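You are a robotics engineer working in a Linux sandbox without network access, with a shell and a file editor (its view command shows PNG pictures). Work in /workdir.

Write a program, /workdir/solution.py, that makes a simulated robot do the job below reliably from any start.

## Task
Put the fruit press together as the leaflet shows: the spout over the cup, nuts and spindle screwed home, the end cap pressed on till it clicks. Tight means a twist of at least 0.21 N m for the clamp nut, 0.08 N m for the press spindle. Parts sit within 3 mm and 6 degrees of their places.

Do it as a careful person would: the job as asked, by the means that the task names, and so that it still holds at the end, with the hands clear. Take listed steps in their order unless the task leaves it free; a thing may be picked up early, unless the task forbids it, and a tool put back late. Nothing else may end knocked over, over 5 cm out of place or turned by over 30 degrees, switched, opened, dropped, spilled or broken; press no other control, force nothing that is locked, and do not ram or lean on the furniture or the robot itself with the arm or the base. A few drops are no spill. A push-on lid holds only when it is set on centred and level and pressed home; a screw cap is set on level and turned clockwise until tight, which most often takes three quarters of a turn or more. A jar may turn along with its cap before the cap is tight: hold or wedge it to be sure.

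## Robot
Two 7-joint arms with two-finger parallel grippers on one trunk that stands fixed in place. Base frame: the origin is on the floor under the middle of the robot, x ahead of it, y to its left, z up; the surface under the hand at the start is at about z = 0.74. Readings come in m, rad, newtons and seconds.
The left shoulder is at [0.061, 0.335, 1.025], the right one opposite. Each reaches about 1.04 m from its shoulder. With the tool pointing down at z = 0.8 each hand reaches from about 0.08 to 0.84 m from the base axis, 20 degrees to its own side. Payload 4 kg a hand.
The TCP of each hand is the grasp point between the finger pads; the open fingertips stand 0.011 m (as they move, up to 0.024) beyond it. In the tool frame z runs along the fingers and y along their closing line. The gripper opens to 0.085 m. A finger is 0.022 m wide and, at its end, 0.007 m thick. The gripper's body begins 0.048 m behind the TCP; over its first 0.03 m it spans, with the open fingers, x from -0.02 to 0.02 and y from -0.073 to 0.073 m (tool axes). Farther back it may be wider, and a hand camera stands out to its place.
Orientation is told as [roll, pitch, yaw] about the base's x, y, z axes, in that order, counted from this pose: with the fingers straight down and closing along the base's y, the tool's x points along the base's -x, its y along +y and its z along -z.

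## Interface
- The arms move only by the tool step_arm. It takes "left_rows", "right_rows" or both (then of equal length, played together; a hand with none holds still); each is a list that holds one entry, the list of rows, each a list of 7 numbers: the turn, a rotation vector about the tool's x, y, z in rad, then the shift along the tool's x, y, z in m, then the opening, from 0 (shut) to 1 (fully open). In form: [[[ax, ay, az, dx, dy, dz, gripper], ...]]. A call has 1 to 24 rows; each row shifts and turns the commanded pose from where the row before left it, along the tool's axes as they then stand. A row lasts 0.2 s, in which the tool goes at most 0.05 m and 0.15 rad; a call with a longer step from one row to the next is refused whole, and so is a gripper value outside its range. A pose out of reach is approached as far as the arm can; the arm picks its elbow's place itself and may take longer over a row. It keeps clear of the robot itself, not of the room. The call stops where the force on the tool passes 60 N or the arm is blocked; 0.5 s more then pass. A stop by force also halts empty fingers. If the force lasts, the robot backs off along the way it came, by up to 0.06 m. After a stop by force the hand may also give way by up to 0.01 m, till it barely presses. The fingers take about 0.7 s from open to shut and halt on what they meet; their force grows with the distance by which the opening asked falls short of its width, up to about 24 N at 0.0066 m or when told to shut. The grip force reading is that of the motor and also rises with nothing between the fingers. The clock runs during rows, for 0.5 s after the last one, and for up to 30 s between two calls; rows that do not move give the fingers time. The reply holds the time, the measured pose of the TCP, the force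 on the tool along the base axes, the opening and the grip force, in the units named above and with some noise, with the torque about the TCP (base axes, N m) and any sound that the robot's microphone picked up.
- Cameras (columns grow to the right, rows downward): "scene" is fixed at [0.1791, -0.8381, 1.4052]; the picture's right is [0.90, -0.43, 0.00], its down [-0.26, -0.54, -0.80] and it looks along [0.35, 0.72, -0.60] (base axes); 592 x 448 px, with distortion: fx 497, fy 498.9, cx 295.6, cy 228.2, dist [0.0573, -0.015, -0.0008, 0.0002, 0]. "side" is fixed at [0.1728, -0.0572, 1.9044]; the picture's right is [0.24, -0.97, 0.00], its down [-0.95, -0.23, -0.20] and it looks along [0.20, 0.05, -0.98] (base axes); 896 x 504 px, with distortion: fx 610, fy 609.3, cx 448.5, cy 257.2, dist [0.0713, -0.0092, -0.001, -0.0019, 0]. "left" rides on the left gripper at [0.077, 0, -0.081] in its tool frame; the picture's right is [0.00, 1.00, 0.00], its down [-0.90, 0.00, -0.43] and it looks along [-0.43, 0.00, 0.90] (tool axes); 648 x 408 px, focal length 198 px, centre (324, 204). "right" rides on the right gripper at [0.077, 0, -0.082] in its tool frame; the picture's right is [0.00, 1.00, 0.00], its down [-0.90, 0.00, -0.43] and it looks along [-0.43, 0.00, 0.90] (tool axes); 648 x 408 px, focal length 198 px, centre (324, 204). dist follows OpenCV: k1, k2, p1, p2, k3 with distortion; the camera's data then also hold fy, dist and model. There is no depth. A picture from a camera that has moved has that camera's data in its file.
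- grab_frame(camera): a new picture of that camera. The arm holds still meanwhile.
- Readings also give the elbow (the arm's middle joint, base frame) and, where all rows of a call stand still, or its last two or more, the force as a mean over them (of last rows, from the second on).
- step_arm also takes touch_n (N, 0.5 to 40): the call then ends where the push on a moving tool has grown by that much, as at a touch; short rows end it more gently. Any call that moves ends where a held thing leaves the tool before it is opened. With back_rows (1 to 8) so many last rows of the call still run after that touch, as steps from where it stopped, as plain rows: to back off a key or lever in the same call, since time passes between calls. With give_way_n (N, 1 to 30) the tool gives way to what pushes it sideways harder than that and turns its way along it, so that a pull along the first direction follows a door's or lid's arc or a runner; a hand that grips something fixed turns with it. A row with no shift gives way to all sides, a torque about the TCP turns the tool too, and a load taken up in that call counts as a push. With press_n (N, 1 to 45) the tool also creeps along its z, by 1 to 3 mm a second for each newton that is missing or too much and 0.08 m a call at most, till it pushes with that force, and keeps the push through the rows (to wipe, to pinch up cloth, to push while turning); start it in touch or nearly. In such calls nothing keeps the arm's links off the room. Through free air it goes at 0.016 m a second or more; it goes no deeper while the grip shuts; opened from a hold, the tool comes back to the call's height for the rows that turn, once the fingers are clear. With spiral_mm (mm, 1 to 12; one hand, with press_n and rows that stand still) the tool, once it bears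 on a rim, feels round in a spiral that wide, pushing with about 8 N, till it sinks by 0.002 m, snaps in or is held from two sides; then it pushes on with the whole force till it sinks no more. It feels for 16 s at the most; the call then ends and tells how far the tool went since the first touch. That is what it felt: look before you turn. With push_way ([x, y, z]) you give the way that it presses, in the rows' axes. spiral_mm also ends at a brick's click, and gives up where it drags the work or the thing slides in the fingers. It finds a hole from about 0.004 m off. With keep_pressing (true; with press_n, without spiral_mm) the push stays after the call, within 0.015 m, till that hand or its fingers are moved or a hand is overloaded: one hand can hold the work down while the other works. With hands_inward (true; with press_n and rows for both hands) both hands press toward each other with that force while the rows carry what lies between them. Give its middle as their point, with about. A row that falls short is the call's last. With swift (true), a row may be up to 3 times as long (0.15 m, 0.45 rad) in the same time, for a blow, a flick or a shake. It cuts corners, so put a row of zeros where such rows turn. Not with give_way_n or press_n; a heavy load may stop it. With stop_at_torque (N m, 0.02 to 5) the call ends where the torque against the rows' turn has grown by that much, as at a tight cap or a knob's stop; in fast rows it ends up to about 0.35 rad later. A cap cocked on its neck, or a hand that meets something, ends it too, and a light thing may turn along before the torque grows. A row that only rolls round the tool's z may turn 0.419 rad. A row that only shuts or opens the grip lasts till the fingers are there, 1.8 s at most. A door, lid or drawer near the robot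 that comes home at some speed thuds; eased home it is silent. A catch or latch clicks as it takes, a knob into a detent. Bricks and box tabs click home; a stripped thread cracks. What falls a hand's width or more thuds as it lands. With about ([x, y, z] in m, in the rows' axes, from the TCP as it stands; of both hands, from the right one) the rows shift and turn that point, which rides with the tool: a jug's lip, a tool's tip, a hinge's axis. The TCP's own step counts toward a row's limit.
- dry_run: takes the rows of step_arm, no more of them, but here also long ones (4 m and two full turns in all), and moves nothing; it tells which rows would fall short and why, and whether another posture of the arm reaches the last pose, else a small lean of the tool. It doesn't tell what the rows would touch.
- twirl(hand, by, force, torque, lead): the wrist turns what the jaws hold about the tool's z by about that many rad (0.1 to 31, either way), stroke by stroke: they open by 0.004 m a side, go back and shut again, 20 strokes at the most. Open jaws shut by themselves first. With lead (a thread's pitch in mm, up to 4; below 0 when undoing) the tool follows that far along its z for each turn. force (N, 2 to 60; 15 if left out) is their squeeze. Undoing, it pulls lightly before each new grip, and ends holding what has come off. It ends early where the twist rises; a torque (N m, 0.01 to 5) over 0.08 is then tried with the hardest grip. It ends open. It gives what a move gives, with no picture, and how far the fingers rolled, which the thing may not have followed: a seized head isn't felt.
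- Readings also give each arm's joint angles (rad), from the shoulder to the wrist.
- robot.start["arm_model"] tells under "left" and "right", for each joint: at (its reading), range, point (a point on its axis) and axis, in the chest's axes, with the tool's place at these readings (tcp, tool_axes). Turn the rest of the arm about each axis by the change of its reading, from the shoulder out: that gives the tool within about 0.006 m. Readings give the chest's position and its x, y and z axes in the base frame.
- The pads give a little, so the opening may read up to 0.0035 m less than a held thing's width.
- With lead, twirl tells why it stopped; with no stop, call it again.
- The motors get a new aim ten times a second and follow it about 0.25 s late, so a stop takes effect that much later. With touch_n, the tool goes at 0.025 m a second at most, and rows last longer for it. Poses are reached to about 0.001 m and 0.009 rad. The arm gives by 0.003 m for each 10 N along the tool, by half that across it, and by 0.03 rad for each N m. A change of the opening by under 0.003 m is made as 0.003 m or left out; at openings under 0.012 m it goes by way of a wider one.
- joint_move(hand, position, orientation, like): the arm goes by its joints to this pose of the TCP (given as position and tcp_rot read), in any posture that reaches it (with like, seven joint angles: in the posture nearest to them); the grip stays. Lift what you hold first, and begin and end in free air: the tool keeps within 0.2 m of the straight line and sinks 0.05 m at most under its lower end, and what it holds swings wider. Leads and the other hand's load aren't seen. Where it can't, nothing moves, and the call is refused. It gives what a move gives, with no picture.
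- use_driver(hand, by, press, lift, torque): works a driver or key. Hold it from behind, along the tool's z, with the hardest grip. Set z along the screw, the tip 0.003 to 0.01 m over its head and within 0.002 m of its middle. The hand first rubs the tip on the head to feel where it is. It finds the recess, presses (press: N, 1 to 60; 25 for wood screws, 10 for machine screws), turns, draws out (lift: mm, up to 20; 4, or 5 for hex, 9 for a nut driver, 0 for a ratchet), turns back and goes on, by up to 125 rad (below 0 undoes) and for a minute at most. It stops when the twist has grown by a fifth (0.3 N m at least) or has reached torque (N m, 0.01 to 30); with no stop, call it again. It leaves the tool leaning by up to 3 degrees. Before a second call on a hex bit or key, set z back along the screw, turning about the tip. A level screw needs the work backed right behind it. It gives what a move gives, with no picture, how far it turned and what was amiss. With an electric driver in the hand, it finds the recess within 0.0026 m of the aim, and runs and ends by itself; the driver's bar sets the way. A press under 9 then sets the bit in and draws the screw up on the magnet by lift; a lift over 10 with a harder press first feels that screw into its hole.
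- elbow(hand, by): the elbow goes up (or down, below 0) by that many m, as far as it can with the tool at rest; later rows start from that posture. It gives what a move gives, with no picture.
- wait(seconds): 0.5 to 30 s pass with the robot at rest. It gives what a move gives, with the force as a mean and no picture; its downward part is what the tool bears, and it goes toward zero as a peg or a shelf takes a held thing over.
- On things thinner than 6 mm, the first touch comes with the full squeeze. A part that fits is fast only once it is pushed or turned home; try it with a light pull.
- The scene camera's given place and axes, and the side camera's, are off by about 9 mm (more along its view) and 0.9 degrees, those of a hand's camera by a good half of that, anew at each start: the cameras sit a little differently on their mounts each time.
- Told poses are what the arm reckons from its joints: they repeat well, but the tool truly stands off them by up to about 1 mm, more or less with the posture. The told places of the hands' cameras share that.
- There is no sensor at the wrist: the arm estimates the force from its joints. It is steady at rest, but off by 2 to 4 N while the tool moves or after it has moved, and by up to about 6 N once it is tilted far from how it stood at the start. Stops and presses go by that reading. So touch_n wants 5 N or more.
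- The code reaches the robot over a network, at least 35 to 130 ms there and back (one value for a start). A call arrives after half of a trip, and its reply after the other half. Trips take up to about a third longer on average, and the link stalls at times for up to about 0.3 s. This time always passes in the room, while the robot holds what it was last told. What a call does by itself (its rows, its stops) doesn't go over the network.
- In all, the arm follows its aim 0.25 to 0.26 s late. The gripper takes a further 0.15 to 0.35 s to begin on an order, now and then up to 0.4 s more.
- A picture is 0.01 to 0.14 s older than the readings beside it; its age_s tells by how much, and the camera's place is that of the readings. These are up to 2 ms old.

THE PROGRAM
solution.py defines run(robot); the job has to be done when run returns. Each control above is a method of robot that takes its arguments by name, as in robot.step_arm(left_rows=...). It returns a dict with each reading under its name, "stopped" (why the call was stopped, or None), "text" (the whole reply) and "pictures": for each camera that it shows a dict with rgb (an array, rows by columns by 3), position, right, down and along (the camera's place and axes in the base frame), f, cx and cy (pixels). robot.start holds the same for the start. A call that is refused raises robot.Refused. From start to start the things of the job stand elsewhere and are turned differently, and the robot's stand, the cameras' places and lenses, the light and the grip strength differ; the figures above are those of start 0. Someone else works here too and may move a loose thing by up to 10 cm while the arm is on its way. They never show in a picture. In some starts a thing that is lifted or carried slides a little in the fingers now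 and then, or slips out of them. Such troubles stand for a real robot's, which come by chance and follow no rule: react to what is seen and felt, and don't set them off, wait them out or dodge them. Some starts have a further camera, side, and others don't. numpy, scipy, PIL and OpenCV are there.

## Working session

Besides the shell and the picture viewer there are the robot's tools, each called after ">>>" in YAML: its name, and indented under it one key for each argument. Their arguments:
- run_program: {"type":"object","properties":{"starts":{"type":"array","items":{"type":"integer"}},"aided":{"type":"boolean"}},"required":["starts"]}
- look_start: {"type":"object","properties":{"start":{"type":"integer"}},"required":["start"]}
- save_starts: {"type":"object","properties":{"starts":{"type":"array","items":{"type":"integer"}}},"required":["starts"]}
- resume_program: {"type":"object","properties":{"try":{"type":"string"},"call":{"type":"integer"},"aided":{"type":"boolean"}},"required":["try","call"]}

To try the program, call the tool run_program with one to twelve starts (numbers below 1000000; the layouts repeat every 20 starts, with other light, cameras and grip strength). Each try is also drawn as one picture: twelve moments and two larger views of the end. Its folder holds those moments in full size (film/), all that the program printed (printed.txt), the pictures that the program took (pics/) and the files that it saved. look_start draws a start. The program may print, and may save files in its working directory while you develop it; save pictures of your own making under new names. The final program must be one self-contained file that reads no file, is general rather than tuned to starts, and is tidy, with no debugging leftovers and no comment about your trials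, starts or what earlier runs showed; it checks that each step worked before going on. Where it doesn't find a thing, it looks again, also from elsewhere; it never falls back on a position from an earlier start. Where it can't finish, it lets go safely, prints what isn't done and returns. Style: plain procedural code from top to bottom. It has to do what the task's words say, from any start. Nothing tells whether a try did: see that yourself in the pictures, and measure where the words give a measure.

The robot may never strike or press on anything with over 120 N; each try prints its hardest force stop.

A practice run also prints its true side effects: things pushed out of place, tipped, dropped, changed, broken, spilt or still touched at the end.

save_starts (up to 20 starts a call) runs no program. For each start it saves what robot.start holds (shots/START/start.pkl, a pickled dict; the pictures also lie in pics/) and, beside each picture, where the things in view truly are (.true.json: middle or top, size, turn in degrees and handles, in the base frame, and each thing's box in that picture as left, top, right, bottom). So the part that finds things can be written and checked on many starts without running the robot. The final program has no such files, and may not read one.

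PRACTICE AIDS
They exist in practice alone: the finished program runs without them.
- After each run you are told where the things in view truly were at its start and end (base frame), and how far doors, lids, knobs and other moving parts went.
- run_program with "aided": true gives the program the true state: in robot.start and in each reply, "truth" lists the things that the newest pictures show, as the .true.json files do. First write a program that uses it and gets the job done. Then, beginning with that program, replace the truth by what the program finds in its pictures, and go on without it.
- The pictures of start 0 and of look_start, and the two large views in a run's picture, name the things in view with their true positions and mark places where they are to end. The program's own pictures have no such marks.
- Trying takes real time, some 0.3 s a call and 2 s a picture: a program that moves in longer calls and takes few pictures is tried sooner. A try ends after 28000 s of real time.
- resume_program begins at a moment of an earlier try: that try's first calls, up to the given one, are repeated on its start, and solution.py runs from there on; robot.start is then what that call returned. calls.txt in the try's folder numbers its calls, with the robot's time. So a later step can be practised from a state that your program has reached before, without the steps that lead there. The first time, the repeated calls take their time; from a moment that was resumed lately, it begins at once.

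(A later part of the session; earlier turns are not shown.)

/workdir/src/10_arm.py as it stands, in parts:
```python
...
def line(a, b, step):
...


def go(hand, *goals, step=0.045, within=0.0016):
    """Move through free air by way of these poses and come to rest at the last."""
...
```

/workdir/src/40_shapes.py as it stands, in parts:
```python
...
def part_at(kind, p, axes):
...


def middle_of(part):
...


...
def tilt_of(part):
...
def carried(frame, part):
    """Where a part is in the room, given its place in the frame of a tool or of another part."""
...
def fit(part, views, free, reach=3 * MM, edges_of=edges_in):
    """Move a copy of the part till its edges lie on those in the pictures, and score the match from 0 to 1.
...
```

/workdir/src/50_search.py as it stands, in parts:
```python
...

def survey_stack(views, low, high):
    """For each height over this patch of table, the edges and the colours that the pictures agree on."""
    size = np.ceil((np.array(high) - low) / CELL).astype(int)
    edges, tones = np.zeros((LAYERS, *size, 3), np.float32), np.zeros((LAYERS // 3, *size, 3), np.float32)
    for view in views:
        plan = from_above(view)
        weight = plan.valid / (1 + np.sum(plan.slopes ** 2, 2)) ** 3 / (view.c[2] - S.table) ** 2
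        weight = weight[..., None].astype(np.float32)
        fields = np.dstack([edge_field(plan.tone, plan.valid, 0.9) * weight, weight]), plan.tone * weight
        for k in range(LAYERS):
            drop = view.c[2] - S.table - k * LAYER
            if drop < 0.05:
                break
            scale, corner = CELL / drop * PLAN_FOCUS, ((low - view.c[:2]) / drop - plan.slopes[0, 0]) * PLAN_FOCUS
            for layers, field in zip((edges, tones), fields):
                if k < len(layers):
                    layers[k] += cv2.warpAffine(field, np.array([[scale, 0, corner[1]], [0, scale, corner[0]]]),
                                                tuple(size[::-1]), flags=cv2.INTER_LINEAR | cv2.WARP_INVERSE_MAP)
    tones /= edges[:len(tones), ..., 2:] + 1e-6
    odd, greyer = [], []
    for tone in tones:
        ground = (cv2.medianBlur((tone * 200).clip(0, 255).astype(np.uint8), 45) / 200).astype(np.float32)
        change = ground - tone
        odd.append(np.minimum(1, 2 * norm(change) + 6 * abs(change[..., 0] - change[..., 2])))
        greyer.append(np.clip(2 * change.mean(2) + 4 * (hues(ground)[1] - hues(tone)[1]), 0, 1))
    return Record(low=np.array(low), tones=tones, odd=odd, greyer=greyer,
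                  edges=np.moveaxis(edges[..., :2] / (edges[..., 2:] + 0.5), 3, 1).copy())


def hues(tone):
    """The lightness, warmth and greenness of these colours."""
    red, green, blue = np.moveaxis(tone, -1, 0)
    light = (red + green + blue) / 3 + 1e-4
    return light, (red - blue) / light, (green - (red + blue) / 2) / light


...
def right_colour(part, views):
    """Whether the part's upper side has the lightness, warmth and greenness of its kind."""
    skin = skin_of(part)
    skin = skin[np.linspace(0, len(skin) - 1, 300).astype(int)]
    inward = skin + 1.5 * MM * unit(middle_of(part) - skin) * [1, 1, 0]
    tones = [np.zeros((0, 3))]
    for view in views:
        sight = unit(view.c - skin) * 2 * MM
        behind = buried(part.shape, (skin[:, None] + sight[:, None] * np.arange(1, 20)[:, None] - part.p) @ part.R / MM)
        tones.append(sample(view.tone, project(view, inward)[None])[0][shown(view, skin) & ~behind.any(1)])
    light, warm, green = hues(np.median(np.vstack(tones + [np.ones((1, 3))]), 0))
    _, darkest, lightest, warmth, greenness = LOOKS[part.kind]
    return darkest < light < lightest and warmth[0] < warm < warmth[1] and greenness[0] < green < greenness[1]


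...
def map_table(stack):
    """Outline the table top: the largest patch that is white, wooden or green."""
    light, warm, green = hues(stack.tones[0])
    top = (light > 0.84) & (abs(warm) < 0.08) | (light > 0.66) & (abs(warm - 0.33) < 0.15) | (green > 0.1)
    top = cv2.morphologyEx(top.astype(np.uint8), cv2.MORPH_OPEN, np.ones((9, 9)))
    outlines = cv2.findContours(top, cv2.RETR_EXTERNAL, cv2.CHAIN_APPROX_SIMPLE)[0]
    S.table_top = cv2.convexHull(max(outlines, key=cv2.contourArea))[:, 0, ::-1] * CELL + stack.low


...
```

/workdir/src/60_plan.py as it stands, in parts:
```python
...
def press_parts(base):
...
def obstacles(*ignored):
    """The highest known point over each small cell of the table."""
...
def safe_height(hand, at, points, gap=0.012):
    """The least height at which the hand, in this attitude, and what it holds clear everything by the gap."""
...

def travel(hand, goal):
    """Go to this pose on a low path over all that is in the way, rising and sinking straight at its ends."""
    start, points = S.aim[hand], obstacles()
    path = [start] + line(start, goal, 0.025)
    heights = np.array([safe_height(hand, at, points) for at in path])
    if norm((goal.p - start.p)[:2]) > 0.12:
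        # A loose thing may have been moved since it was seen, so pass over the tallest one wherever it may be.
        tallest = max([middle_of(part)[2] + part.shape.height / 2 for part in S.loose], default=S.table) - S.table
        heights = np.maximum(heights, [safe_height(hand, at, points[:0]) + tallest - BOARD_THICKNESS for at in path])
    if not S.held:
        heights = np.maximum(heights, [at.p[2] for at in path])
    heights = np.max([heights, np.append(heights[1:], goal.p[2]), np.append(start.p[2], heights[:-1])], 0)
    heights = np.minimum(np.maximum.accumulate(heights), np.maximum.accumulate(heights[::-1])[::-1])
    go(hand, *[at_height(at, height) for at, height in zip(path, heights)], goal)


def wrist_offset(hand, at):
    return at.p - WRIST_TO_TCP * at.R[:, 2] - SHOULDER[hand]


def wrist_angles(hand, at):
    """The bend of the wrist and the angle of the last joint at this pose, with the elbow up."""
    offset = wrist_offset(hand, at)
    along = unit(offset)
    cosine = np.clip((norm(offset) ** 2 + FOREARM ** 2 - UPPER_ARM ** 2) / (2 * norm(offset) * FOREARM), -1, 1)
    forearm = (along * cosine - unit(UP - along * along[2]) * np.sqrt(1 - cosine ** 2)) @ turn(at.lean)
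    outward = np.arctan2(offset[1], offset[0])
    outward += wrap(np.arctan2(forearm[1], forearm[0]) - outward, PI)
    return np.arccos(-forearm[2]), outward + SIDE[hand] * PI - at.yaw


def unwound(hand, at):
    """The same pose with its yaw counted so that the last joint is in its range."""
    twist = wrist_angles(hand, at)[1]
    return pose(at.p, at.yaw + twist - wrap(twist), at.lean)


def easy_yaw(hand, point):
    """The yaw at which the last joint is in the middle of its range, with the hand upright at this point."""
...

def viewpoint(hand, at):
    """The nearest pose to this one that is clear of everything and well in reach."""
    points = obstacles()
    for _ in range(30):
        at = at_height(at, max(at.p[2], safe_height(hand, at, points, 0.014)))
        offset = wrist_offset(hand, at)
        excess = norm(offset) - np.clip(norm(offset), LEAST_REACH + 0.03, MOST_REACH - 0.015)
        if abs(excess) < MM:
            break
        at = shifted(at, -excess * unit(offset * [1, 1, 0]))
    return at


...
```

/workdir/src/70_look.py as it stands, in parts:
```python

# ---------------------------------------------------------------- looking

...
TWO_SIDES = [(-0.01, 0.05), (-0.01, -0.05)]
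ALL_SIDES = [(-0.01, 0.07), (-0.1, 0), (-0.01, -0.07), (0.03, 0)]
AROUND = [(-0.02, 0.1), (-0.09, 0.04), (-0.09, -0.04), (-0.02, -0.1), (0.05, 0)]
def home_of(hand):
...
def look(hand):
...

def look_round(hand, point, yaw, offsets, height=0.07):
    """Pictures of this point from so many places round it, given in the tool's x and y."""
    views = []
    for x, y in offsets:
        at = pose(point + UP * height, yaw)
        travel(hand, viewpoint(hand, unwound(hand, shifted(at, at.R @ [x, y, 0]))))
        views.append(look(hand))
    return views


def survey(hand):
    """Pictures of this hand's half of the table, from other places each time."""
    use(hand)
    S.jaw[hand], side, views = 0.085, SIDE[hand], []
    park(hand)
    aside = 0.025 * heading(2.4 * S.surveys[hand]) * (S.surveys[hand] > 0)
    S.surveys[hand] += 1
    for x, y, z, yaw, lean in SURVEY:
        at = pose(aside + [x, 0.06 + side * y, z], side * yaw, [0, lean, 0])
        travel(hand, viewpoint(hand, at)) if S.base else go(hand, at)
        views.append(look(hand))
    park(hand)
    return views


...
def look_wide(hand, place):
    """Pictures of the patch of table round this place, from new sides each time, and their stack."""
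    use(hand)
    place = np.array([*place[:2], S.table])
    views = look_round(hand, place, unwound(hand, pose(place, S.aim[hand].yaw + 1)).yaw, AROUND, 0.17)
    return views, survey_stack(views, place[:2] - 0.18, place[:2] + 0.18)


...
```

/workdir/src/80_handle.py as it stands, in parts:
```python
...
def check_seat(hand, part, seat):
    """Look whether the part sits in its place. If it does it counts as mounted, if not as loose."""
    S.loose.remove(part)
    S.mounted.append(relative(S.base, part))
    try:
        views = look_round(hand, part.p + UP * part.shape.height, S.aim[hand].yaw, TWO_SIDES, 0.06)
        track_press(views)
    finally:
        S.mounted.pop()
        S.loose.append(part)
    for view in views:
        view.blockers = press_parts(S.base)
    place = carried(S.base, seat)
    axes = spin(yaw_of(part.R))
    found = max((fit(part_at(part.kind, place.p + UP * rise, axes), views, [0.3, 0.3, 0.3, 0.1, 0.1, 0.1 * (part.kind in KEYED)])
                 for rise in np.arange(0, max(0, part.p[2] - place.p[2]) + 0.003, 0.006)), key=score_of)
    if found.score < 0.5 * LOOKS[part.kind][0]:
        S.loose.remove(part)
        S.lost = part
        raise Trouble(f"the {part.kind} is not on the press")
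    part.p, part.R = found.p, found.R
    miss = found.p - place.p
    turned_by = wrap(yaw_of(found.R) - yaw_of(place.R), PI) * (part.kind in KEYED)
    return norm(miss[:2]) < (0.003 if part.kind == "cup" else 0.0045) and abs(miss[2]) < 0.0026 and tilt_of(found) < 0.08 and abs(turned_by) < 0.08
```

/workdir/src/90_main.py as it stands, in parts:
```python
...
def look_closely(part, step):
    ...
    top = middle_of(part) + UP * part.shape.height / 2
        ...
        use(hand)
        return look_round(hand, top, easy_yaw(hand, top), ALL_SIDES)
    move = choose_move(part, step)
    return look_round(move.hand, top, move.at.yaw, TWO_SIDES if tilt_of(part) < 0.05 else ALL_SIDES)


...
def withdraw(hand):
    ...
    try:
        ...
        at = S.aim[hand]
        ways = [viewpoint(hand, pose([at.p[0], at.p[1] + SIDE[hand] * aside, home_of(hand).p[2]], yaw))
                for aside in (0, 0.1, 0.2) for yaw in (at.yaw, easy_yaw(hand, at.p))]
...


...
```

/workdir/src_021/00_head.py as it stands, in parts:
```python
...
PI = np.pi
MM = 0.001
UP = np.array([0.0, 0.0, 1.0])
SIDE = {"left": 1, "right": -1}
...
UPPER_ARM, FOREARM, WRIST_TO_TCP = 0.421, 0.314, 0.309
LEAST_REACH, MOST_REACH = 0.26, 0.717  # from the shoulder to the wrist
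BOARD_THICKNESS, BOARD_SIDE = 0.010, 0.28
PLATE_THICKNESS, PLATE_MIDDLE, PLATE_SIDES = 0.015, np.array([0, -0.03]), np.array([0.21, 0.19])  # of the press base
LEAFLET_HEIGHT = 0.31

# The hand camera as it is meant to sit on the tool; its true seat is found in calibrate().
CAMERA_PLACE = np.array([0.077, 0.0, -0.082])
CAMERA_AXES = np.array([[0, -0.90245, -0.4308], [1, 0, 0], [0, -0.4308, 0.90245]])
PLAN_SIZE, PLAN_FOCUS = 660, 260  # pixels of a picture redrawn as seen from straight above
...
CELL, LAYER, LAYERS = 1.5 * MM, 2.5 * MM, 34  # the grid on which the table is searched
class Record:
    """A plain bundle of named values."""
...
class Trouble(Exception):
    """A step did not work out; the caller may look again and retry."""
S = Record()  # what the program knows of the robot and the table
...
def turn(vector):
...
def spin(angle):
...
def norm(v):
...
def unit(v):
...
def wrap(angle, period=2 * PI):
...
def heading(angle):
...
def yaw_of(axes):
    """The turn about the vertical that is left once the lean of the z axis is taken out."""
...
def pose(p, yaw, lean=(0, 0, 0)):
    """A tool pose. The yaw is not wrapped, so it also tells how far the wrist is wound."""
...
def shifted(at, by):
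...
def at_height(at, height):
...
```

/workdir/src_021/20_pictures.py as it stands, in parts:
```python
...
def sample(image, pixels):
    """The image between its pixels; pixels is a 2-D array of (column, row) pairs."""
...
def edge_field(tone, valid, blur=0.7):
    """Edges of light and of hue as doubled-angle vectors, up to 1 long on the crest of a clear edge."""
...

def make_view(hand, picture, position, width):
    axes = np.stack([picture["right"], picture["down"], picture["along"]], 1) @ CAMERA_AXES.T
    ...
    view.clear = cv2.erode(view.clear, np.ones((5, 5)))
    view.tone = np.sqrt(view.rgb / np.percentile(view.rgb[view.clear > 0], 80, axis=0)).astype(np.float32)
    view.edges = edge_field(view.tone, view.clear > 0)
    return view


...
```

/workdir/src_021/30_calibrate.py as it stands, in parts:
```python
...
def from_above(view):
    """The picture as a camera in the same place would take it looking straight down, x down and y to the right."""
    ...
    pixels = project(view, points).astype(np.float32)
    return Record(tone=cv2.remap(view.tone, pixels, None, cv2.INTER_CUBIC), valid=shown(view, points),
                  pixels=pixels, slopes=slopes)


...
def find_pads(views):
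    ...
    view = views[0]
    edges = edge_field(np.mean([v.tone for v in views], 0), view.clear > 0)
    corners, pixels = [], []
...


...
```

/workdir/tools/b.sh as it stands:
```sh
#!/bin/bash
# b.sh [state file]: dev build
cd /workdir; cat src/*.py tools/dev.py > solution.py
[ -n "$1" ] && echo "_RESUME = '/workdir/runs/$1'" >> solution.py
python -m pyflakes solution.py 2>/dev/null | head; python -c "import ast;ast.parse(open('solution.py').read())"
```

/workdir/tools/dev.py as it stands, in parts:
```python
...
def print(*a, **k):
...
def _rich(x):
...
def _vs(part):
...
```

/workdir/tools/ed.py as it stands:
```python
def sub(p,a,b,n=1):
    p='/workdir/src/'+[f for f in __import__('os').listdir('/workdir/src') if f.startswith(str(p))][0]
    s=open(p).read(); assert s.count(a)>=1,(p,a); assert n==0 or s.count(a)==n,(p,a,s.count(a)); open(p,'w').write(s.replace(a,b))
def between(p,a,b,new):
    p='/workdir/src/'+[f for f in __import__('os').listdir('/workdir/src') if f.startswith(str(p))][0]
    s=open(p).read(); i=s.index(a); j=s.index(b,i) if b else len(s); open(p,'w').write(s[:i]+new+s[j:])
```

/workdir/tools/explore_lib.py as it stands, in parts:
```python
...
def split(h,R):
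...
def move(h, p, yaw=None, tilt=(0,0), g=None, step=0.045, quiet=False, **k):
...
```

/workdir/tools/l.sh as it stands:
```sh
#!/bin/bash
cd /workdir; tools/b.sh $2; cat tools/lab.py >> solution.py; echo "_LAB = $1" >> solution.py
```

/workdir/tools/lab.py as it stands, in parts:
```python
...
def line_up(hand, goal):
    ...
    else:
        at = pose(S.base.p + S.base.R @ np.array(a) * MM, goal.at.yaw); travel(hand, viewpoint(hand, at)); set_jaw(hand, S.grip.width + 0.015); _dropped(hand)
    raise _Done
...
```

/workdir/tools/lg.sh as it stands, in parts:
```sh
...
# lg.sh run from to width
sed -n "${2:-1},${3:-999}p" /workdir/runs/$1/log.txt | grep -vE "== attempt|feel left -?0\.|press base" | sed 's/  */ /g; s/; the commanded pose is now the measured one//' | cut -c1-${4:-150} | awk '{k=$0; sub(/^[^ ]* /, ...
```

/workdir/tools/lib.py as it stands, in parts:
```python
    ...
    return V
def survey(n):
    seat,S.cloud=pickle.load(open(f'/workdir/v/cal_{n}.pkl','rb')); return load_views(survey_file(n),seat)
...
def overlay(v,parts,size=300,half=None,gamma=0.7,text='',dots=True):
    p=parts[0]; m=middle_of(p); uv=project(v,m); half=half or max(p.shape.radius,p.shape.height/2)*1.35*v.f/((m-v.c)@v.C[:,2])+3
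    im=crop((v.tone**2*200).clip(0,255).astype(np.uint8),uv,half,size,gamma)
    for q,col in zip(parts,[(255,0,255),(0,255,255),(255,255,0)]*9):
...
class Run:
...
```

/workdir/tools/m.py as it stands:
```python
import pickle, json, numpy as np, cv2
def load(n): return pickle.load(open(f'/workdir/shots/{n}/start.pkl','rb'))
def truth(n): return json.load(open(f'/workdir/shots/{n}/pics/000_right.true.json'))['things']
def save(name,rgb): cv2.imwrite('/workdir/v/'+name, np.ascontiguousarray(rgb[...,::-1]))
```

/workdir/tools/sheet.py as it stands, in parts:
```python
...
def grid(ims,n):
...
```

```bash
cd /workdir && for r in 32 33 37 48 56 30; do echo $r $(ls runs/026_start$r/pics | wc -l) $(ls -la --time-style=full-iso runs/026_start$r/pics | tail -1 | awk '{print $7,$9}') $(ls -A runs/026_start$r/.link 2>/dev/null | head -3); done; dmesg 2>/dev/null | tail -5; for r in 42 47 29 39 35 31; do grep -m1 "== attempt" runs/025_start$r/log.txt; done; cat /tmp/s.py | head -20; OMP_NUM_THREADS=1 /usr/bin/time -v python /tmp/s.py 3 2>&1 | grep -i "maximum res\|elapsed"
```

```text
32 52 00:00:00.000000000 070_right.png answer0 answer1 answer10
33 52 00:00:00.000000000 065_right.png answer0 answer1 answer10
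37 52 00:00:00.000000000 065_right.png answer0 answer1 answer10
48 52 00:00:00.000000000 068_right.png answer0 answer1 answer10
56 52 00:00:00.000000000 066_right.png answer0 answer1 answer10
30 352 00:00:00.000000000 745_right.png
[85|21] == attempt cup t=85.20 real 168
[83|21] == attempt cup t=82.70 real 174
[91|21] == attempt cup t=90.80 real 163
[79|21] == attempt cup t=78.80 real 169
[80|21] == attempt cup t=80.50 real 164
[81|21] == attempt cup t=81.00 real 171
exec(open('/workdir/tools/lib.py').read())
ALL=[s.kind for s in STEPS]
for n in map(int,sys.argv[1:]):
    t0=time.time(); S.base=S.lost=None; S.fixtures=[]; S.boards=[]
    if os.environ.get('CAL'):
        V=load_views(survey_file(n)); cloud=[]
        for h in SIDE:
            W=[v for v in V if v.hand==h]; pairs=matches(W); calibrate(h,W,pairs); cloud+=[triangulate(*p) for p in pairs]
        pickle.dump((S.seat,np.vstack(cloud)),open(f'v/cal_{n}.pkl','wb'))
    V=survey(n); T=true_parts(n); st=survey_stack(V,*TABLE_PATCH)
    map_table(st); map_leaflet(S.cloud); S.boards=find('board',2,V,st,[]); S.base=find('base',1,V,st,[])[0]; S.fixtures=find_fixtures(V); F=[S.base]+find_all(V,st,ALL,[S.base]); s=f'{n} {time.time()-t0:.0f}s:'; worst=0
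    for p in T:
        c=[q for q in F if q.kind==p.kind]; q=min(c,key=lambda q:norm(middle_of(q)-p.mid)) if c else None
        if q is None: s+=f' {p.kind}/{p.tilt} NONE;'; continue
        d=norm(middle_of(q)-p.mid)*1e3; dt=np.degrees(tilt_of(q))-p.tilt; dy=np.degrees(wrap(yaw_of(q.R)-yaw_of(p.R),PI if p.kind=='yoke' else 2*PI)) if p.kind in('base','yoke','tray') else 0
        if d>2.8 or abs(dt)>4 or abs(dy)>2.5 or q.score<1.2*LOOKS[q.kind][0]: s+=f' {p.kind}/{p.tilt} d{d:.1f} t{dt:.0f} y{dy:.0f} s{q.score:.2f};'
    print(s,flush=True)
    pickle.dump(([(q.kind,q.p,q.R,q.score) for q in F+S.fixtures+S.boards],S.table_top,S.leaflet,S.behind_leaflet,None),open(f'v/found{n}.pkl','wb'))
```

```bash
cd /workdir && grep -n "\.tone\b\|\.rgb\|stack\.tones\|stack\.edges" src/*.py tools/dev.py | cut -c1-170; python - <<'E'
exec(open('tools/ed.py').read())
# memory
between(50,'def survey_stack','def hues','''def survey_stack(views, low, high):
    """For each height over this patch of table, the edges and the colours that the pictures agree on."""
    size = np.ceil((np.array(high) - low) / CELL).astype(int)
    edges, tones = ([np.zeros((*size, 3), np.float32) for _ in range(count)] for count in (LAYERS, LAYERS // 3))
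    for view in views:
        plan = from_above(view)
        weight = plan.valid / (1 + np.sum(plan.slopes ** 2, 2)) ** 3 / (view.c[2] - S.table) ** 2
        weight = weight[..., None].astype(np.float32)
        fields = np.dstack([edge_field(plan.tone, plan.valid, 0.9) * weight, weight]), plan.tone * weight
        for k in range(LAYERS):
            drop = view.c[2] - S.table - k * LAYER
            if drop < 0.05:
                break
            scale, corner = CELL / drop * PLAN_FOCUS, ((low - view.c[:2]) / drop - plan.slopes[0, 0]) * PLAN_FOCUS
            warp = np.array([[scale, 0, corner[1]], [0, scale, corner[0]]])
            for layers, field in zip((edges, tones), fields):
                if k < len(layers):
                    layers[k] += cv2.warpAffine(field, warp, size[::-1], flags=cv2.INTER_LINEAR | cv2.WARP_INVERSE_MAP)
    stack = Record(low=np.array(low), edges=[], odd=[], greyer=[], ground=tones[0] / (edges[0][..., 2:] + 1e-6))
    while edges:
        *sums, weight = cv2.split(edges.pop(0))
        stack.edges.append([total / (weight + 0.5) for total in sums])
        if tones:
            tone = tones.pop(0) / (weight[..., None] + 1e-6)
            ground = cv2.medianBlur((tone * 200).clip(0, 255).astype(np.uint8), 45) / np.float32(200)
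            change = ground - tone
            stack.odd.append(np.minimum(1, 2 * norm(change) + 6 * abs(change[..., 0] - change[..., 2])))
            stack.greyer.append(np.clip(2 * change.mean(2) + 4 * (hues(ground)[1] - hues(tone)[1]), 0, 1))
    return stack


''')
sub(50,"hues(stack.tones[0])","hues(stack.ground)")
sub(20,'''    view.tone = np.sqrt(view.rgb / np.percentile(view.rgb[view.clear > 0], 80, axis=0)).astype(np.float32)
    view.edges = edge_field(view.tone, view.clear > 0)''','''    view.white = np.maximum(np.percentile(view.rgb[view.clear > 0], 80, axis=0), 1).astype(np.float32)
    view.edges = edge_field(tone_of(view), view.clear > 0)''')
sub(20,'''def make_view(''','''def tone_of(view):
    """The picture with its brightness and colour cast taken out."""
    return np.sqrt(view.rgb / view.white)


def make_view(''')
sub(30,"cv2.remap(view.tone,","cv2.remap(tone_of(view),")
sub(30,"np.mean([v.tone for v in views], 0)","sum(map(tone_of, views)) / len(views)")
sub(50,"sample(view.tone, project","sample(tone_of(view), project")
s=open('tools/lib.py').read().replace("v.tone**2","tone_of(v)**2"); open('tools/lib.py','w').write(s)

# shelf
sub('00',"LEAFLET_HEIGHT = 0.31\n","LEAFLET_HEIGHT = 0.31\nSHELF_HEIGHT = 0.645  # from the table to the wall shelf, which begins over the middle of the leaflet\nHEADROOM = 0.072  # to be kept between that shelf and the forearm's axis\n")
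between(60,'def travel(','def wrist_offset','''def path_over(hand, corners, points):
    """A low path by way of these poses over all that is in the way, which rises and sinks straight at its ends."""
    start, goal = corners[0], corners[-1]
    path = [start] + [at for a, b in zip(corners, corners[1:]) for at in line(a, b, 0.025)]
    heights = np.array([safe_height(hand, at, points) for at in path])
    if max(norm((at.p - start.p)[:2]) for at in corners) > 0.12:
        # A loose thing may have been moved since it was seen, so pass over the tallest one wherever it may be.
        tallest = max([middle_of(part)[2] + part.shape.height / 2 - S.table for part in S.loose], default=0)
        heights = np.maximum(heights, [safe_height(hand, at, points[:0]) + tallest - BOARD_THICKNESS for at in path])
    if not S.held:
        heights = np.maximum(heights, [at.p[2] for at in path])
    heights = np.max([heights, np.append(heights[1:], goal.p[2]), np.append(start.p[2], heights[:-1])], 0)
    heights = np.minimum(np.maximum.accumulate(heights), np.maximum.accumulate(heights[::-1])[::-1])
    return [at_height(at, height) for at, height in zip(path, heights)]


def travel(hand, goal):
    """Go to this pose: straight, or round in front of the leaflet where the shelf leaves no room to pass over it."""
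    start, points = S.aim[hand], obstacles()
    front = S.leaflet[:, 0].min() - 0.03
    round_about = [pose([min(at.p[0], front), *at.p[1:]], at.yaw, at.lean) for at in (start, goal)]
    for corners in ([start, goal], [start, *round_about, goal]):
        path = path_over(hand, corners, points)
        if min(headroom(hand, at) for at in path) > min(HEADROOM, headroom(hand, start)) - 0.008:
            return go(hand, *path, goal)
    raise Trouble(f"the {hand} arm has no room under the shelf")


''')
between(60,'def wrist_angles','def unwound','''def forearm_way(hand, at):
    """The direction from the elbow to the wrist at this pose, with the elbow up."""
    offset = wrist_offset(hand, at)
    along = unit(offset)
    cosine = np.clip((norm(offset) ** 2 + FOREARM ** 2 - UPPER_ARM ** 2) / (2 * norm(offset) * FOREARM), -1, 1)
    return along * cosine - unit(UP - along * along[2]) * np.sqrt(1 - cosine ** 2)


def headroom(hand, at):
    """How far the forearm's axis is from the wall shelf at this pose."""
    forearm = at.p - WRIST_TO_TCP * at.R[:, 2] - np.linspace(0, FOREARM, 12)[:, None] * forearm_way(hand, at)
    edge = [S.leaflet[:, 0].mean() + 0.01, S.table + SHELF_HEIGHT]
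    return norm((edge - forearm[:, ::2]).clip(0)).min()


def wrist_angles(hand, at):
    """The bend of the wrist and the angle of the last joint at this pose."""
    offset, forearm = wrist_offset(hand, at), forearm_way(hand, at) @ turn(at.lean)
    outward = np.arctan2(offset[1], offset[0])
    outward += wrap(np.arctan2(forearm[1], forearm[0]) - outward, PI)
    return np.arccos(-forearm[2]), outward + SIDE[hand] * PI - at.yaw


''')
between(60,'def viewpoint','# ------','''def viewpoint(hand, wanted, points):
    """The nearest pose to the one wanted that is clear of everything and well in reach."""
    for _ in range(40):
        at = at_height(wanted, max(wanted.p[2], safe_height(hand, wanted, points, 0.014)))
        offset = wrist_offset(hand, at)
        excess = norm(offset) - np.clip(norm(offset), LEAST_REACH + 0.03, MOST_REACH - 0.015)
        if headroom(hand, at) < HEADROOM:
            wanted = shifted(wanted, [-0.01, 0, 0])
        elif abs(excess) > MM:
            wanted = shifted(wanted, -np.clip(excess, -0.02, 0.02) * unit(offset * [1, 1, 0]))
        else:
            break
    return at


''')
between(70,'def look_round','def survey(','''def look_round(hand, point, offsets, height, yaw=None):
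    """Pictures of this point from places round it, given in the tool's x and y.

    If no yaw is given, a new one is chosen at which the hand gets nearest to these places."""
    points, rounds = obstacles(), []
    for yaw in [yaw] if yaw is not None else S.aim[hand].yaw + 0.7 + np.arange(6) * PI / 3:
        middle = pose(point + UP * height, yaw)
        wanted = [unwound(hand, shifted(middle, middle.R @ [x, y, 0])) for x, y in offsets]
        places = [viewpoint(hand, at, points) for at in wanted]
        cost = sum(norm(at.p - place.p) + 0.004 * wrist_angles(hand, place)[1] ** 2 for at, place in zip(wanted, places))
        rounds.append((cost, places))
    views = []
    for place in min(rounds, key=lambda option: option[0])[1]:
        travel(hand, place)
        views.append(look(hand))
    return views


''')
sub(70,"travel(hand, viewpoint(hand, at)) if S.base else go(hand, at)","travel(hand, viewpoint(hand, at, obstacles())) if S.base else go(hand, at)")
sub(70,"aside = 0.025 * heading(2.4 * S.surveys[hand]) * (S.surveys[hand] > 0)","aside = 0.02 * (heading(2.4 * S.surveys[hand]) - heading(0))")
sub(70,"views = look_round(hand, place, unwound(hand, pose(place, S.aim[hand].yaw + 1)).yaw, AROUND, 0.17)","views = look_round(hand, place, AROUND, 0.17)")
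sub(80,"look_round(hand, part.p + UP * part.shape.height, S.aim[hand].yaw, TWO_SIDES, 0.06)","look_round(hand, part.p + UP * part.shape.height, TWO_SIDES, 0.06, S.aim[hand].yaw)")
sub(90,"look_round(hand, top, easy_yaw(hand, top), ALL_SIDES)","look_round(hand, top, ALL_SIDES, 0.07)")
sub(90,"look_round(move.hand, top, move.at.yaw, TWO_SIDES if tilt_of(part) < 0.05 else ALL_SIDES)","look_round(move.hand, top, TWO_SIDES if tilt_of(part) < 0.05 else ALL_SIDES, 0.07, move.at.yaw)")
sub(90,"home_of(hand).p[2]], yaw))","home_of(hand).p[2]], yaw), obstacles())")
s=open('tools/lab.py').read().replace("viewpoint(hand, at)","viewpoint(hand, at, obstacles())"); open('tools/lab.py','w').write(s)
E
tools/b.sh; OMP_NUM_THREADS=1 OPENBLAS_NUM_THREADS=1 python /tmp/mem.py
```

```text
src/20_pictures.py:64:    view.clear = np.zeros(view.rgb.shape[:2], np.uint8)
src/20_pictures.py:70:    view.tone = np.sqrt(view.rgb / np.percentile(view.rgb[view.clear > 0], 80, axis=0)).astype(np.float32)
src/20_pictures.py:71:    view.edges = edge_field(view.tone, view.clear > 0)
src/30_calibrate.py:11:    return Record(tone=cv2.remap(view.tone, pixels, None, cv2.INTER_CUBIC), valid=shown(view, points),
src/30_calibrate.py:17:    grey = (plan.tone.mean(2) ** 2 * 190).clip(0, 255).astype(np.uint8)
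src/30_calibrate.py:45:    edges = edge_field(np.mean([v.tone for v in views], 0), view.clear > 0)
src/50_search.py:13:        fields = np.dstack([edge_field(plan.tone, plan.valid, 0.9) * weight, weight]), plan.tone * weight
src/50_search.py:81:               for n in keep for image, weight in zip(stack.edges[layers[n]], doubled(unit(along[n, 1::-1])))]
src/50_search.py:132:        tones.append(sample(view.tone, project(view, inward)[None])[0][shown(view, skin) & ~behind.any(1)])
src/50_search.py:269:    light, warm, green = hues(stack.tones[0])
import: peak 101 now 101 MB t 0
views: peak 198 now 183 MB t 1
matches: peak 288 now 185 MB t 4
calib: peak 288 now 204 MB t 5
matches: peak 289 now 186 MB t 8
calib: peak 289 now 204 MB t 9
stack: peak 513 now 481 MB t 19
table: peak 513 now 481 MB t 19
leaflet 1573: peak 513 now 482 MB t 19
boards: peak 513 now 482 MB t 21
base: peak 513 now 482 MB t 31
all 15: peak 513 now 482 MB t 48
```

```bash
cd /workdir && grep " 630.3 s" runs/026_start38/calls.txt; tools/b.sh 026_start38/state_630.3.pkl; cat > /tmp/h.py <<'E'
exec(open('tools/lib.py').read())
vars(S).update(vars(_rich(pickle.load(open('runs/026_start38/state_630.3.pkl','rb')))))
S.reading={h+'_gripper_width':0.05 for h in SIDE}; S.jaw['right']=0.05
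def go(hand,*goals,**k):
    print(' go',len(goals),'min head %.3f'%min(headroom(hand,a) for a in goals),'max z %.3f'%max(a.p[2] for a in goals),'min x %.3f'%min(a.p[0] for a in goals),'->',goals[-1].p,'yaw %.0f'%np.degrees(goals[-1].yaw)); S.aim[hand]=goals[-1]
def look(hand): return None
t=time.time()
look_round('right',np.array([0.709,-0.222,0.748]),ALL_SIDES,0.07); print(time.time()-t)
look_round('right',np.array([0.709,-0.222,0.74]),AROUND,0.17); print(time.time()-t)
for yaw in (-4.7,-4.2,-3,-1,0):
    print(yaw); S.aim['right']=pose([0.709,-0.222,0.80],yaw); travel('right',pose([0.49,-0.03,0.96],-2.6))
E
OMP_NUM_THREADS=1 python /tmp/h.py
```

```text
418 630.3 s step_arm
 go 22 min head 0.076 max z 1.000 min x 0.712 -> [ 0.75  -0.258  0.818] yaw -110
 go 6 min head 0.127 max z 0.947 min x 0.675 -> [ 0.675 -0.316  0.818] yaw -110
 go 8 min head 0.151 max z 0.921 min x 0.640 -> [ 0.64  -0.207  0.905] yaw -110
 go 5 min head 0.125 max z 0.949 min x 0.640 -> [ 0.7   -0.198  0.949] yaw -110
0.18881654739379883
 go 7 min head 0.126 max z 0.949 min x 0.700 -> [ 0.735 -0.303  0.91 ] yaw -130
 go 5 min head 0.157 max z 0.910 min x 0.682 -> [ 0.682 -0.317  0.91 ] yaw -130
 go 6 min head 0.157 max z 0.910 min x 0.621 -> [ 0.621 -0.265  0.91 ] yaw -130
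 go 6 min head 0.170 max z 0.914 min x 0.619 -> [ 0.619 -0.173  0.914] yaw -130
 go 6 min head 0.110 max z 0.966 min x 0.619 -> [ 0.692 -0.188  0.966] yaw -130
0.4525430202484131
-4.7
 go 17 min head 0.069 max z 1.007 min x 0.490 -> [ 0.49 -0.03  0.96] yaw -149
-4.2
 go 22 min head 0.086 max z 0.990 min x 0.490 -> [ 0.49 -0.03  0.96] yaw -149
-3
 go 16 min head 0.077 max z 0.999 min x 0.490 -> [ 0.49 -0.03  0.96] yaw -149
-1
 go 22 min head 0.094 max z 0.982 min x 0.490 -> [ 0.49 -0.03  0.96] yaw -149
0Traceback (most recent call last):
  File "/tmp/h.py", line 11, in <module>
    print(yaw); S.aim['right']=pose([0.709,-0.222,0.80],yaw); travel('right',pose([0.49,-0.03,0.96],-2.6))
                                                              ~~~~~~^^^^^^^^^^^^^^^^^^^^^^^^^^^^^^^^^^^^^^
  File "<string>", line 1020, in travel
Trouble: the right arm has no room under the shelf
```

```bash
cd /workdir && python - <<'E'
exec(open('tools/ed.py').read())
sub('00',"HEADROOM = 0.072","HEADROOM = 0.08")
between(60,'def travel(','def wrist_offset','''def travel(hand, goal):
    """Go to this pose: straight, or round in front of the leaflet where the shelf leaves no room to pass over it."""
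    def room(path):
        return min(headroom(hand, at) for at in path)

    start, points = S.aim[hand], obstacles()
    path = path_over(hand, [start, goal], points)
    if room(path) < HEADROOM:
        front = S.leaflet[:, 0].min() - 0.03
        corners = [pose([min(at.p[0], front), *at.p[1:]], at.yaw, at.lean) for at in (start, goal)]
        path = max(path, path_over(hand, [start, *corners, goal], points), key=room)
    if room(path) < min(HEADROOM, headroom(hand, start)) - 0.015:
        raise Trouble(f"the {hand} arm has no room under the shelf")
    go(hand, *path, goal)


''')
E
sed -i 's/for yaw in (-4.7,-4.2,-3,-1,0)/for yaw in (-4.7,-3)/' /tmp/h.py; OMP_NUM_THREADS=1 python /tmp/h.py; tools/b.sh 026_start38/state_630.3.pkl; f(){ awk -F'[][|]' -v a=$2 -v b=$3 '$2>=a && $2<=b' runs/$1/log.txt | sed 's/  */ /g; s/; the commanded pose is now the measured one//' | cut -c1-${4:-200}; echo; }; f 026_start30 1400 1540
```

```text
 go 37 min head 0.118 max z 0.956 min x 0.552 -> [ 0.75  -0.258  0.818] yaw -110
 go 6 min head 0.127 max z 0.947 min x 0.675 -> [ 0.675 -0.316  0.818] yaw -110
 go 8 min head 0.151 max z 0.921 min x 0.640 -> [ 0.64  -0.207  0.905] yaw -110
 go 5 min head 0.125 max z 0.949 min x 0.640 -> [ 0.7   -0.198  0.949] yaw -110
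0.23908233642578125
 go 7 min head 0.126 max z 0.949 min x 0.700 -> [ 0.735 -0.303  0.91 ] yaw -130
 go 5 min head 0.157 max z 0.910 min x 0.682 -> [ 0.682 -0.317  0.91 ] yaw -130
 go 6 min head 0.157 max z 0.910 min x 0.621 -> [ 0.621 -0.265  0.91 ] yaw -130
 go 6 min head 0.170 max z 0.914 min x 0.619 -> [ 0.619 -0.173  0.914] yaw -130
 go 6 min head 0.110 max z 0.966 min x 0.619 -> [ 0.693 -0.186  0.966] yaw -130
0.4756948947906494
-4.7
 go 25 min head 0.132 max z 0.968 min x 0.490 -> [ 0.49 -0.03  0.96] yaw -149
-3
 go 16 min head 0.077 max z 0.999 min x 0.490 -> [ 0.49 -0.03  0.96] yaw -149
[1408|150] track wheel@[ 379.3 -336.4 750. ] tilt 0 s0.71 err[0.3 0.6 0. ] T0 last 0.62
[1408|150] plan wheel@[ 379.3 -336.4 750. ] tilt 0 s0.71 err[0.3 0.6 0. ] T0 right seat c0.6 lean0/0 yaw-180/-151 st0,0,0,0 o21
[1411|151] track wheel@[ 379.3 -336.6 750. ] tilt 0 s0.71 err[0.3 0.4 0. ] T0 last 0.56
[1415|151] feel left -1.3 xy [-0.1 0.4] F [-0.2, 0.3, 1.8] 
[1416|152] track wheel@[ 379.1 -336.7 750. ] tilt 0 s0.71 err[0.1 0.3 0. ] T0 last 0.52
[1419|153] held wheel@[ 378.7 -336.4 749.6] tilt 0 s0.00 err[-0.3 -0.3 -0.4] T0 off [-1. 0.2 -0.4] w55.6
[1430|154] held wheel@[560.1 28.9 963.5] tilt 0 s0.00 err[ 0.1 -0.1 -0.5] T0 off [-1. 0.2 -0.4] w55.6
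[1430|154] press base@[559.8 28.5 740. ] tilt 0 s0.60 err[-0.2 1. 0.5] T0 dyaw0.1
[1436|154] feel left 3.8 xy [ 0.1 -0.5] F [-0.5, -1.7, 1.9] stop
[1437|154] feel left 3.6 xy [0. 0.1] F [-1.2, -3.2, 5.7] 
[1447|156] press base@[559.7 28. 740. ] tilt 0 s0.62 err[-0.3 0.5 0.5] T0 dyaw0.1
[1447|156] seat False wheel@[556.8 27.6 921. ] tilt 3 s0.00 err[-3. -0.6 -6. ] T0 miss [-2.9 -0.4 -6. ]
[1447|156] == attempt wheel t=1446.60 real 3004
[1463|156] plan wheel@[556.8 27.6 921. ] tilt 3 s0.00 err[-3. -0.6 -6. ] T0 left seat c0.0 lean3/0 yaw164/149 st0,0,0,0 o21
[1475|158] track wheel@[560.8 27.5 926.9] tilt 0 s0.00 err[ 0.8 -0.5 -0.1] T0 last 0.63
[1475|158] plan wheel@[560.8 27.5 926.9] tilt 0 s0.00 err[ 0.8 -0.5 -0.1] T0 left seat c0.0 lean0/0 yaw149/149 st0,0,0,0 o21
[1479|159] track wheel@[560.9 27.3 927. ] tilt 0 s0.00 err[ 0.9 -0.7 0. ] T0 last 0.62
[1483|159] feel left -0.6 xy [-0.2 0.2] F [0.4, -1.3, 0.0] 
[1484|160] track wheel@[561.1 27.1 927.2] tilt 0 s0.00 err[ 1.1 -0.9 0.2] T0 last 0.60
[1487|161] held wheel@[561. 27.4 927. ] tilt 0 s0.00 err[ 1. -0.6 0. ] T0 off [ 0.3 -0.2 -0.1] w55.6
[1489|161] feel left 4.1 xy [-0.1 0.2] F [0.4, -1.3, 0.4] stop
[1490|161] feel left 4.1 xy [0. 0.] F [0.5, -1.3, 0.5] stop
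[1500|163] press base@[560. 27.8 740. ] tilt 0 s0.60 err[-0. 0.3 0.5] T0 dyaw0.1
[1500|163] seat True wheel@[560.7 27.5 926.6] tilt 1 s0.00 err[ 0.8 -0.5 -0.4] T0 miss [ 0.7 -0.2 -0.4]
[1500|163] ## wheel: in place
[1500|163] == attempt cap t=1500.00 real 3072
[1512|163] plan cap@[ 480.9 -236.5 750. ] tilt 0 s0.58 err[-0.1 0.5 0. ] T0 right seat c0.1 lean0/0 yaw-165/-151 st0,0,0,0 o21
[1521|165] track cap@[ 480.9 -236.5 750. ] tilt 0 s0.58 err[-0.1 0.5 0. ] T0 last 0.60
[1521|165] plan cap@[ 480.9 -236.5 750. ] tilt 0 s0.58 err[-0.1 0.5 0. ] T0 right seat c0.1 lean0/0 yaw-165/-151 st0,0,0,0 o21
[1525|166] track cap@[ 480.9 -236.6 750. ] tilt 0 s0.58 err[-0.1 0.4 0. ] T0 last 0.50
[1529|166] feel left -0.2 xy [ 0.6 -0.1] F [0.2, -0.3, 0.2] 
[1530|167] track cap@[ 480.7 -236.6 750. ] tilt 0 s0.58 err[-0.3 0.4 0. ] T0 last 0.42
[1532|168] held cap@[ 480.8 -237. 750. ] tilt 0 s0.00 err[-0.2 -0. -0. ] T0 off [-0.9 0.1 0.1] w18.0
[1540|169] held cap@[560.9 27.6 963.3] tilt 0 s0.00 err[-0.2 0.6 0.3] T0 off [-0.9 0.1 0.1] w18.0
[1540|169] press base@[559.7 28.3 740. ] tilt 0 s0.60 err[-0.3 0.8 0.5] T0 dyaw0.1
```

>>> resume_program:
  try: "026_start38"
  call: 418
  aided: true

```text
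start 38: the program ran to its end; ended at 1201 s after 307 calls; force stops 0; side effects: none; picture: runs/027_start38/film.png
truly, at the start (base frame, m): press base middle [0.441, 0.046, 0.837], turned -75.0 degrees; juice cup middle [0.438, -0.342, 0.768], turned 90.0 degrees; juice tray middle [0.47, 0.545, 0.76], turned 146.0 degrees; press basket middle [0.516, 0.287, 0.777], turned 173.0 degrees; strainer disc middle [0.281, 0.5, 0.76], turned 175.0 degrees; plunger middle [0.315, 0.398, 0.785], turned 89.0 degrees; yoke bar middle [0.51, -0.24, 0.758], turned -90.0 degrees; hand wheel middle [0.438, -0.135, 0.756], turned -79.0 degrees; spacer sleeve middle [0.243, -0.338, 0.77], turned 27.0 degrees; thick washer middle [0.713, -0.222, 0.744], turned -25.0 degrees; spacer sleeve middle [0.438, -0.195, 0.78], turned 90.0 degrees; thick washer middle [0.392, -0.219, 0.754], turned -165.0 degrees; press spindle middle [0.418, -0.291, 0.764], turned 157.0 degrees; end cap middle [0.358, -0.262, 0.759], turned 90.0 degrees; clamp nut middle [0.265, -0.143, 0.759], turned -85.0 degrees; clamp nut middle [0.282, -0.046, 0.749], turned -63.0 degrees
truly, at the end (base frame, m): press base middle [0.441, 0.046, 0.837], turned -75.0 degrees; juice cup middle [0.379, 0.03, 0.773], turned 34.0 degrees; juice tray middle [0.456, 0.049, 0.802], turned -75.0 degrees; press basket middle [0.469, 0.053, 0.827], turned 143.0 degrees; strainer disc middle [0.469, 0.052, 0.81], turned 115.0 degrees; plunger middle [0.469, 0.052, 0.839], turned 43.0 degrees; yoke bar middle [0.469, 0.053, 0.903], turned -75.0 degrees; hand wheel middle [0.469, 0.053, 0.933], turned -62.0 degrees; spacer sleeve middle [0.49, -0.027, 0.865], turned 57.0 degrees; thick washer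 middle [0.49, -0.026, 0.915], turned 101.0 degrees; spacer sleeve middle [0.449, 0.133, 0.865], turned 127.0 degrees; thick washer middle [0.449, 0.133, 0.915], turned -112.0 degrees; press spindle middle [0.469, 0.053, 0.912], turned -176.0 degrees; end cap middle [0.469, 0.053, 0.948], turned 120.0 degrees; clamp nut middle [0.449, 0.133, 0.936], turned -54.0 degrees; clamp nut middle [0.49, -0.026, 0.936], turned -50.0 degrees
```

```bash
cd /workdir; python tools/brief.py $(ls runs | grep ^027) | cut -c1-200; grep -c leant runs/027*/log.txt
```

```text
----- 027_start38
[798|30] plan spindle@[ 384.4 -275.8 764. ] tilt 90 s0.20 err[-0.8 0.5 -0. ] T90 left RELAY [ 333.9 -206.9 780.2] c28.6 lean15/15 yaw-22/67 st1,-105,0,7 o21
[809|33] held spindle@[ 381.6 -276.9 764.2] tilt 90 s0.00 err[-3.5 -0.6 0.1] T90 off [ 2.2 -1.5 0.2] w13.7
[815|34] held spindle@[ 330.8 -213.5 785.3] tilt 90 s0.00 err[-0.2 -2.8 0.2] T90 off [ 2.2 -1.5 0.2] w13.7
[906|44] seat False spindle@[469.9 53.9 890.9] tilt 1 s0.00 err[-0.5 0.3 -0.6] T0 miss [ 0.6 0.9 14.9]
[1201|69] end
0
```

```bash
cd /workdir && cat > /tmp/w.py <<'E'
exec(open('tools/lib.py').read())
R=Run('026_start30'); V=[R[155],R[156]]
part=carried(S.base,S.mounted.pop())
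for v in V: v.blockers=press_parts(S.base)
place=carried(S.base,part_at('wheel',[0,0,0.187],np.eye(3)))
ims=[]
for reach in (3,2,1.5):
  for rise in (0,0.003):
    f=fit(part_at('wheel',place.p+UP*rise,spin(yaw_of(part.R))),V,[0.3,0.3,0.3,0.1,0.1,0],reach*MM); print(reach,rise,_vs(f))
    if reach==3 and rise==0: ims+=[overlay(v,[f],400) for v in V]
ims+=[overlay(v,[place],400) for v in V]
save('a.png',grid(ims,4))
E
OMP_NUM_THREADS=1 python /tmp/w.py
```

```text
3 0 wheel@[557.002  27.744 921.349] tilt 3 s0.54 err[-2.798 -0.431 -5.657] T0
3 0.003 wheel@[557.612  28.018 922.631] tilt 3 s0.54 err[-2.202 -0.173 -4.375] T0
2 0 wheel@[560.202  28.237 926.824] tilt 1 s0.57 err[ 0.228  0.283 -0.176] T0
2 0.003 wheel@[560.135  28.144 926.818] tilt 0 s0.57 err[ 0.148  0.153 -0.182] T0
1.5 0 wheel@[560.326  28.322 926.999] tilt 1 s0.57 err[ 0.355  0.381 -0.001] T0
1.5 0.003 wheel@[560.241  28.208 926.95 ] tilt 0 s0.57 err[ 0.255  0.232 -0.05 ] T0
```

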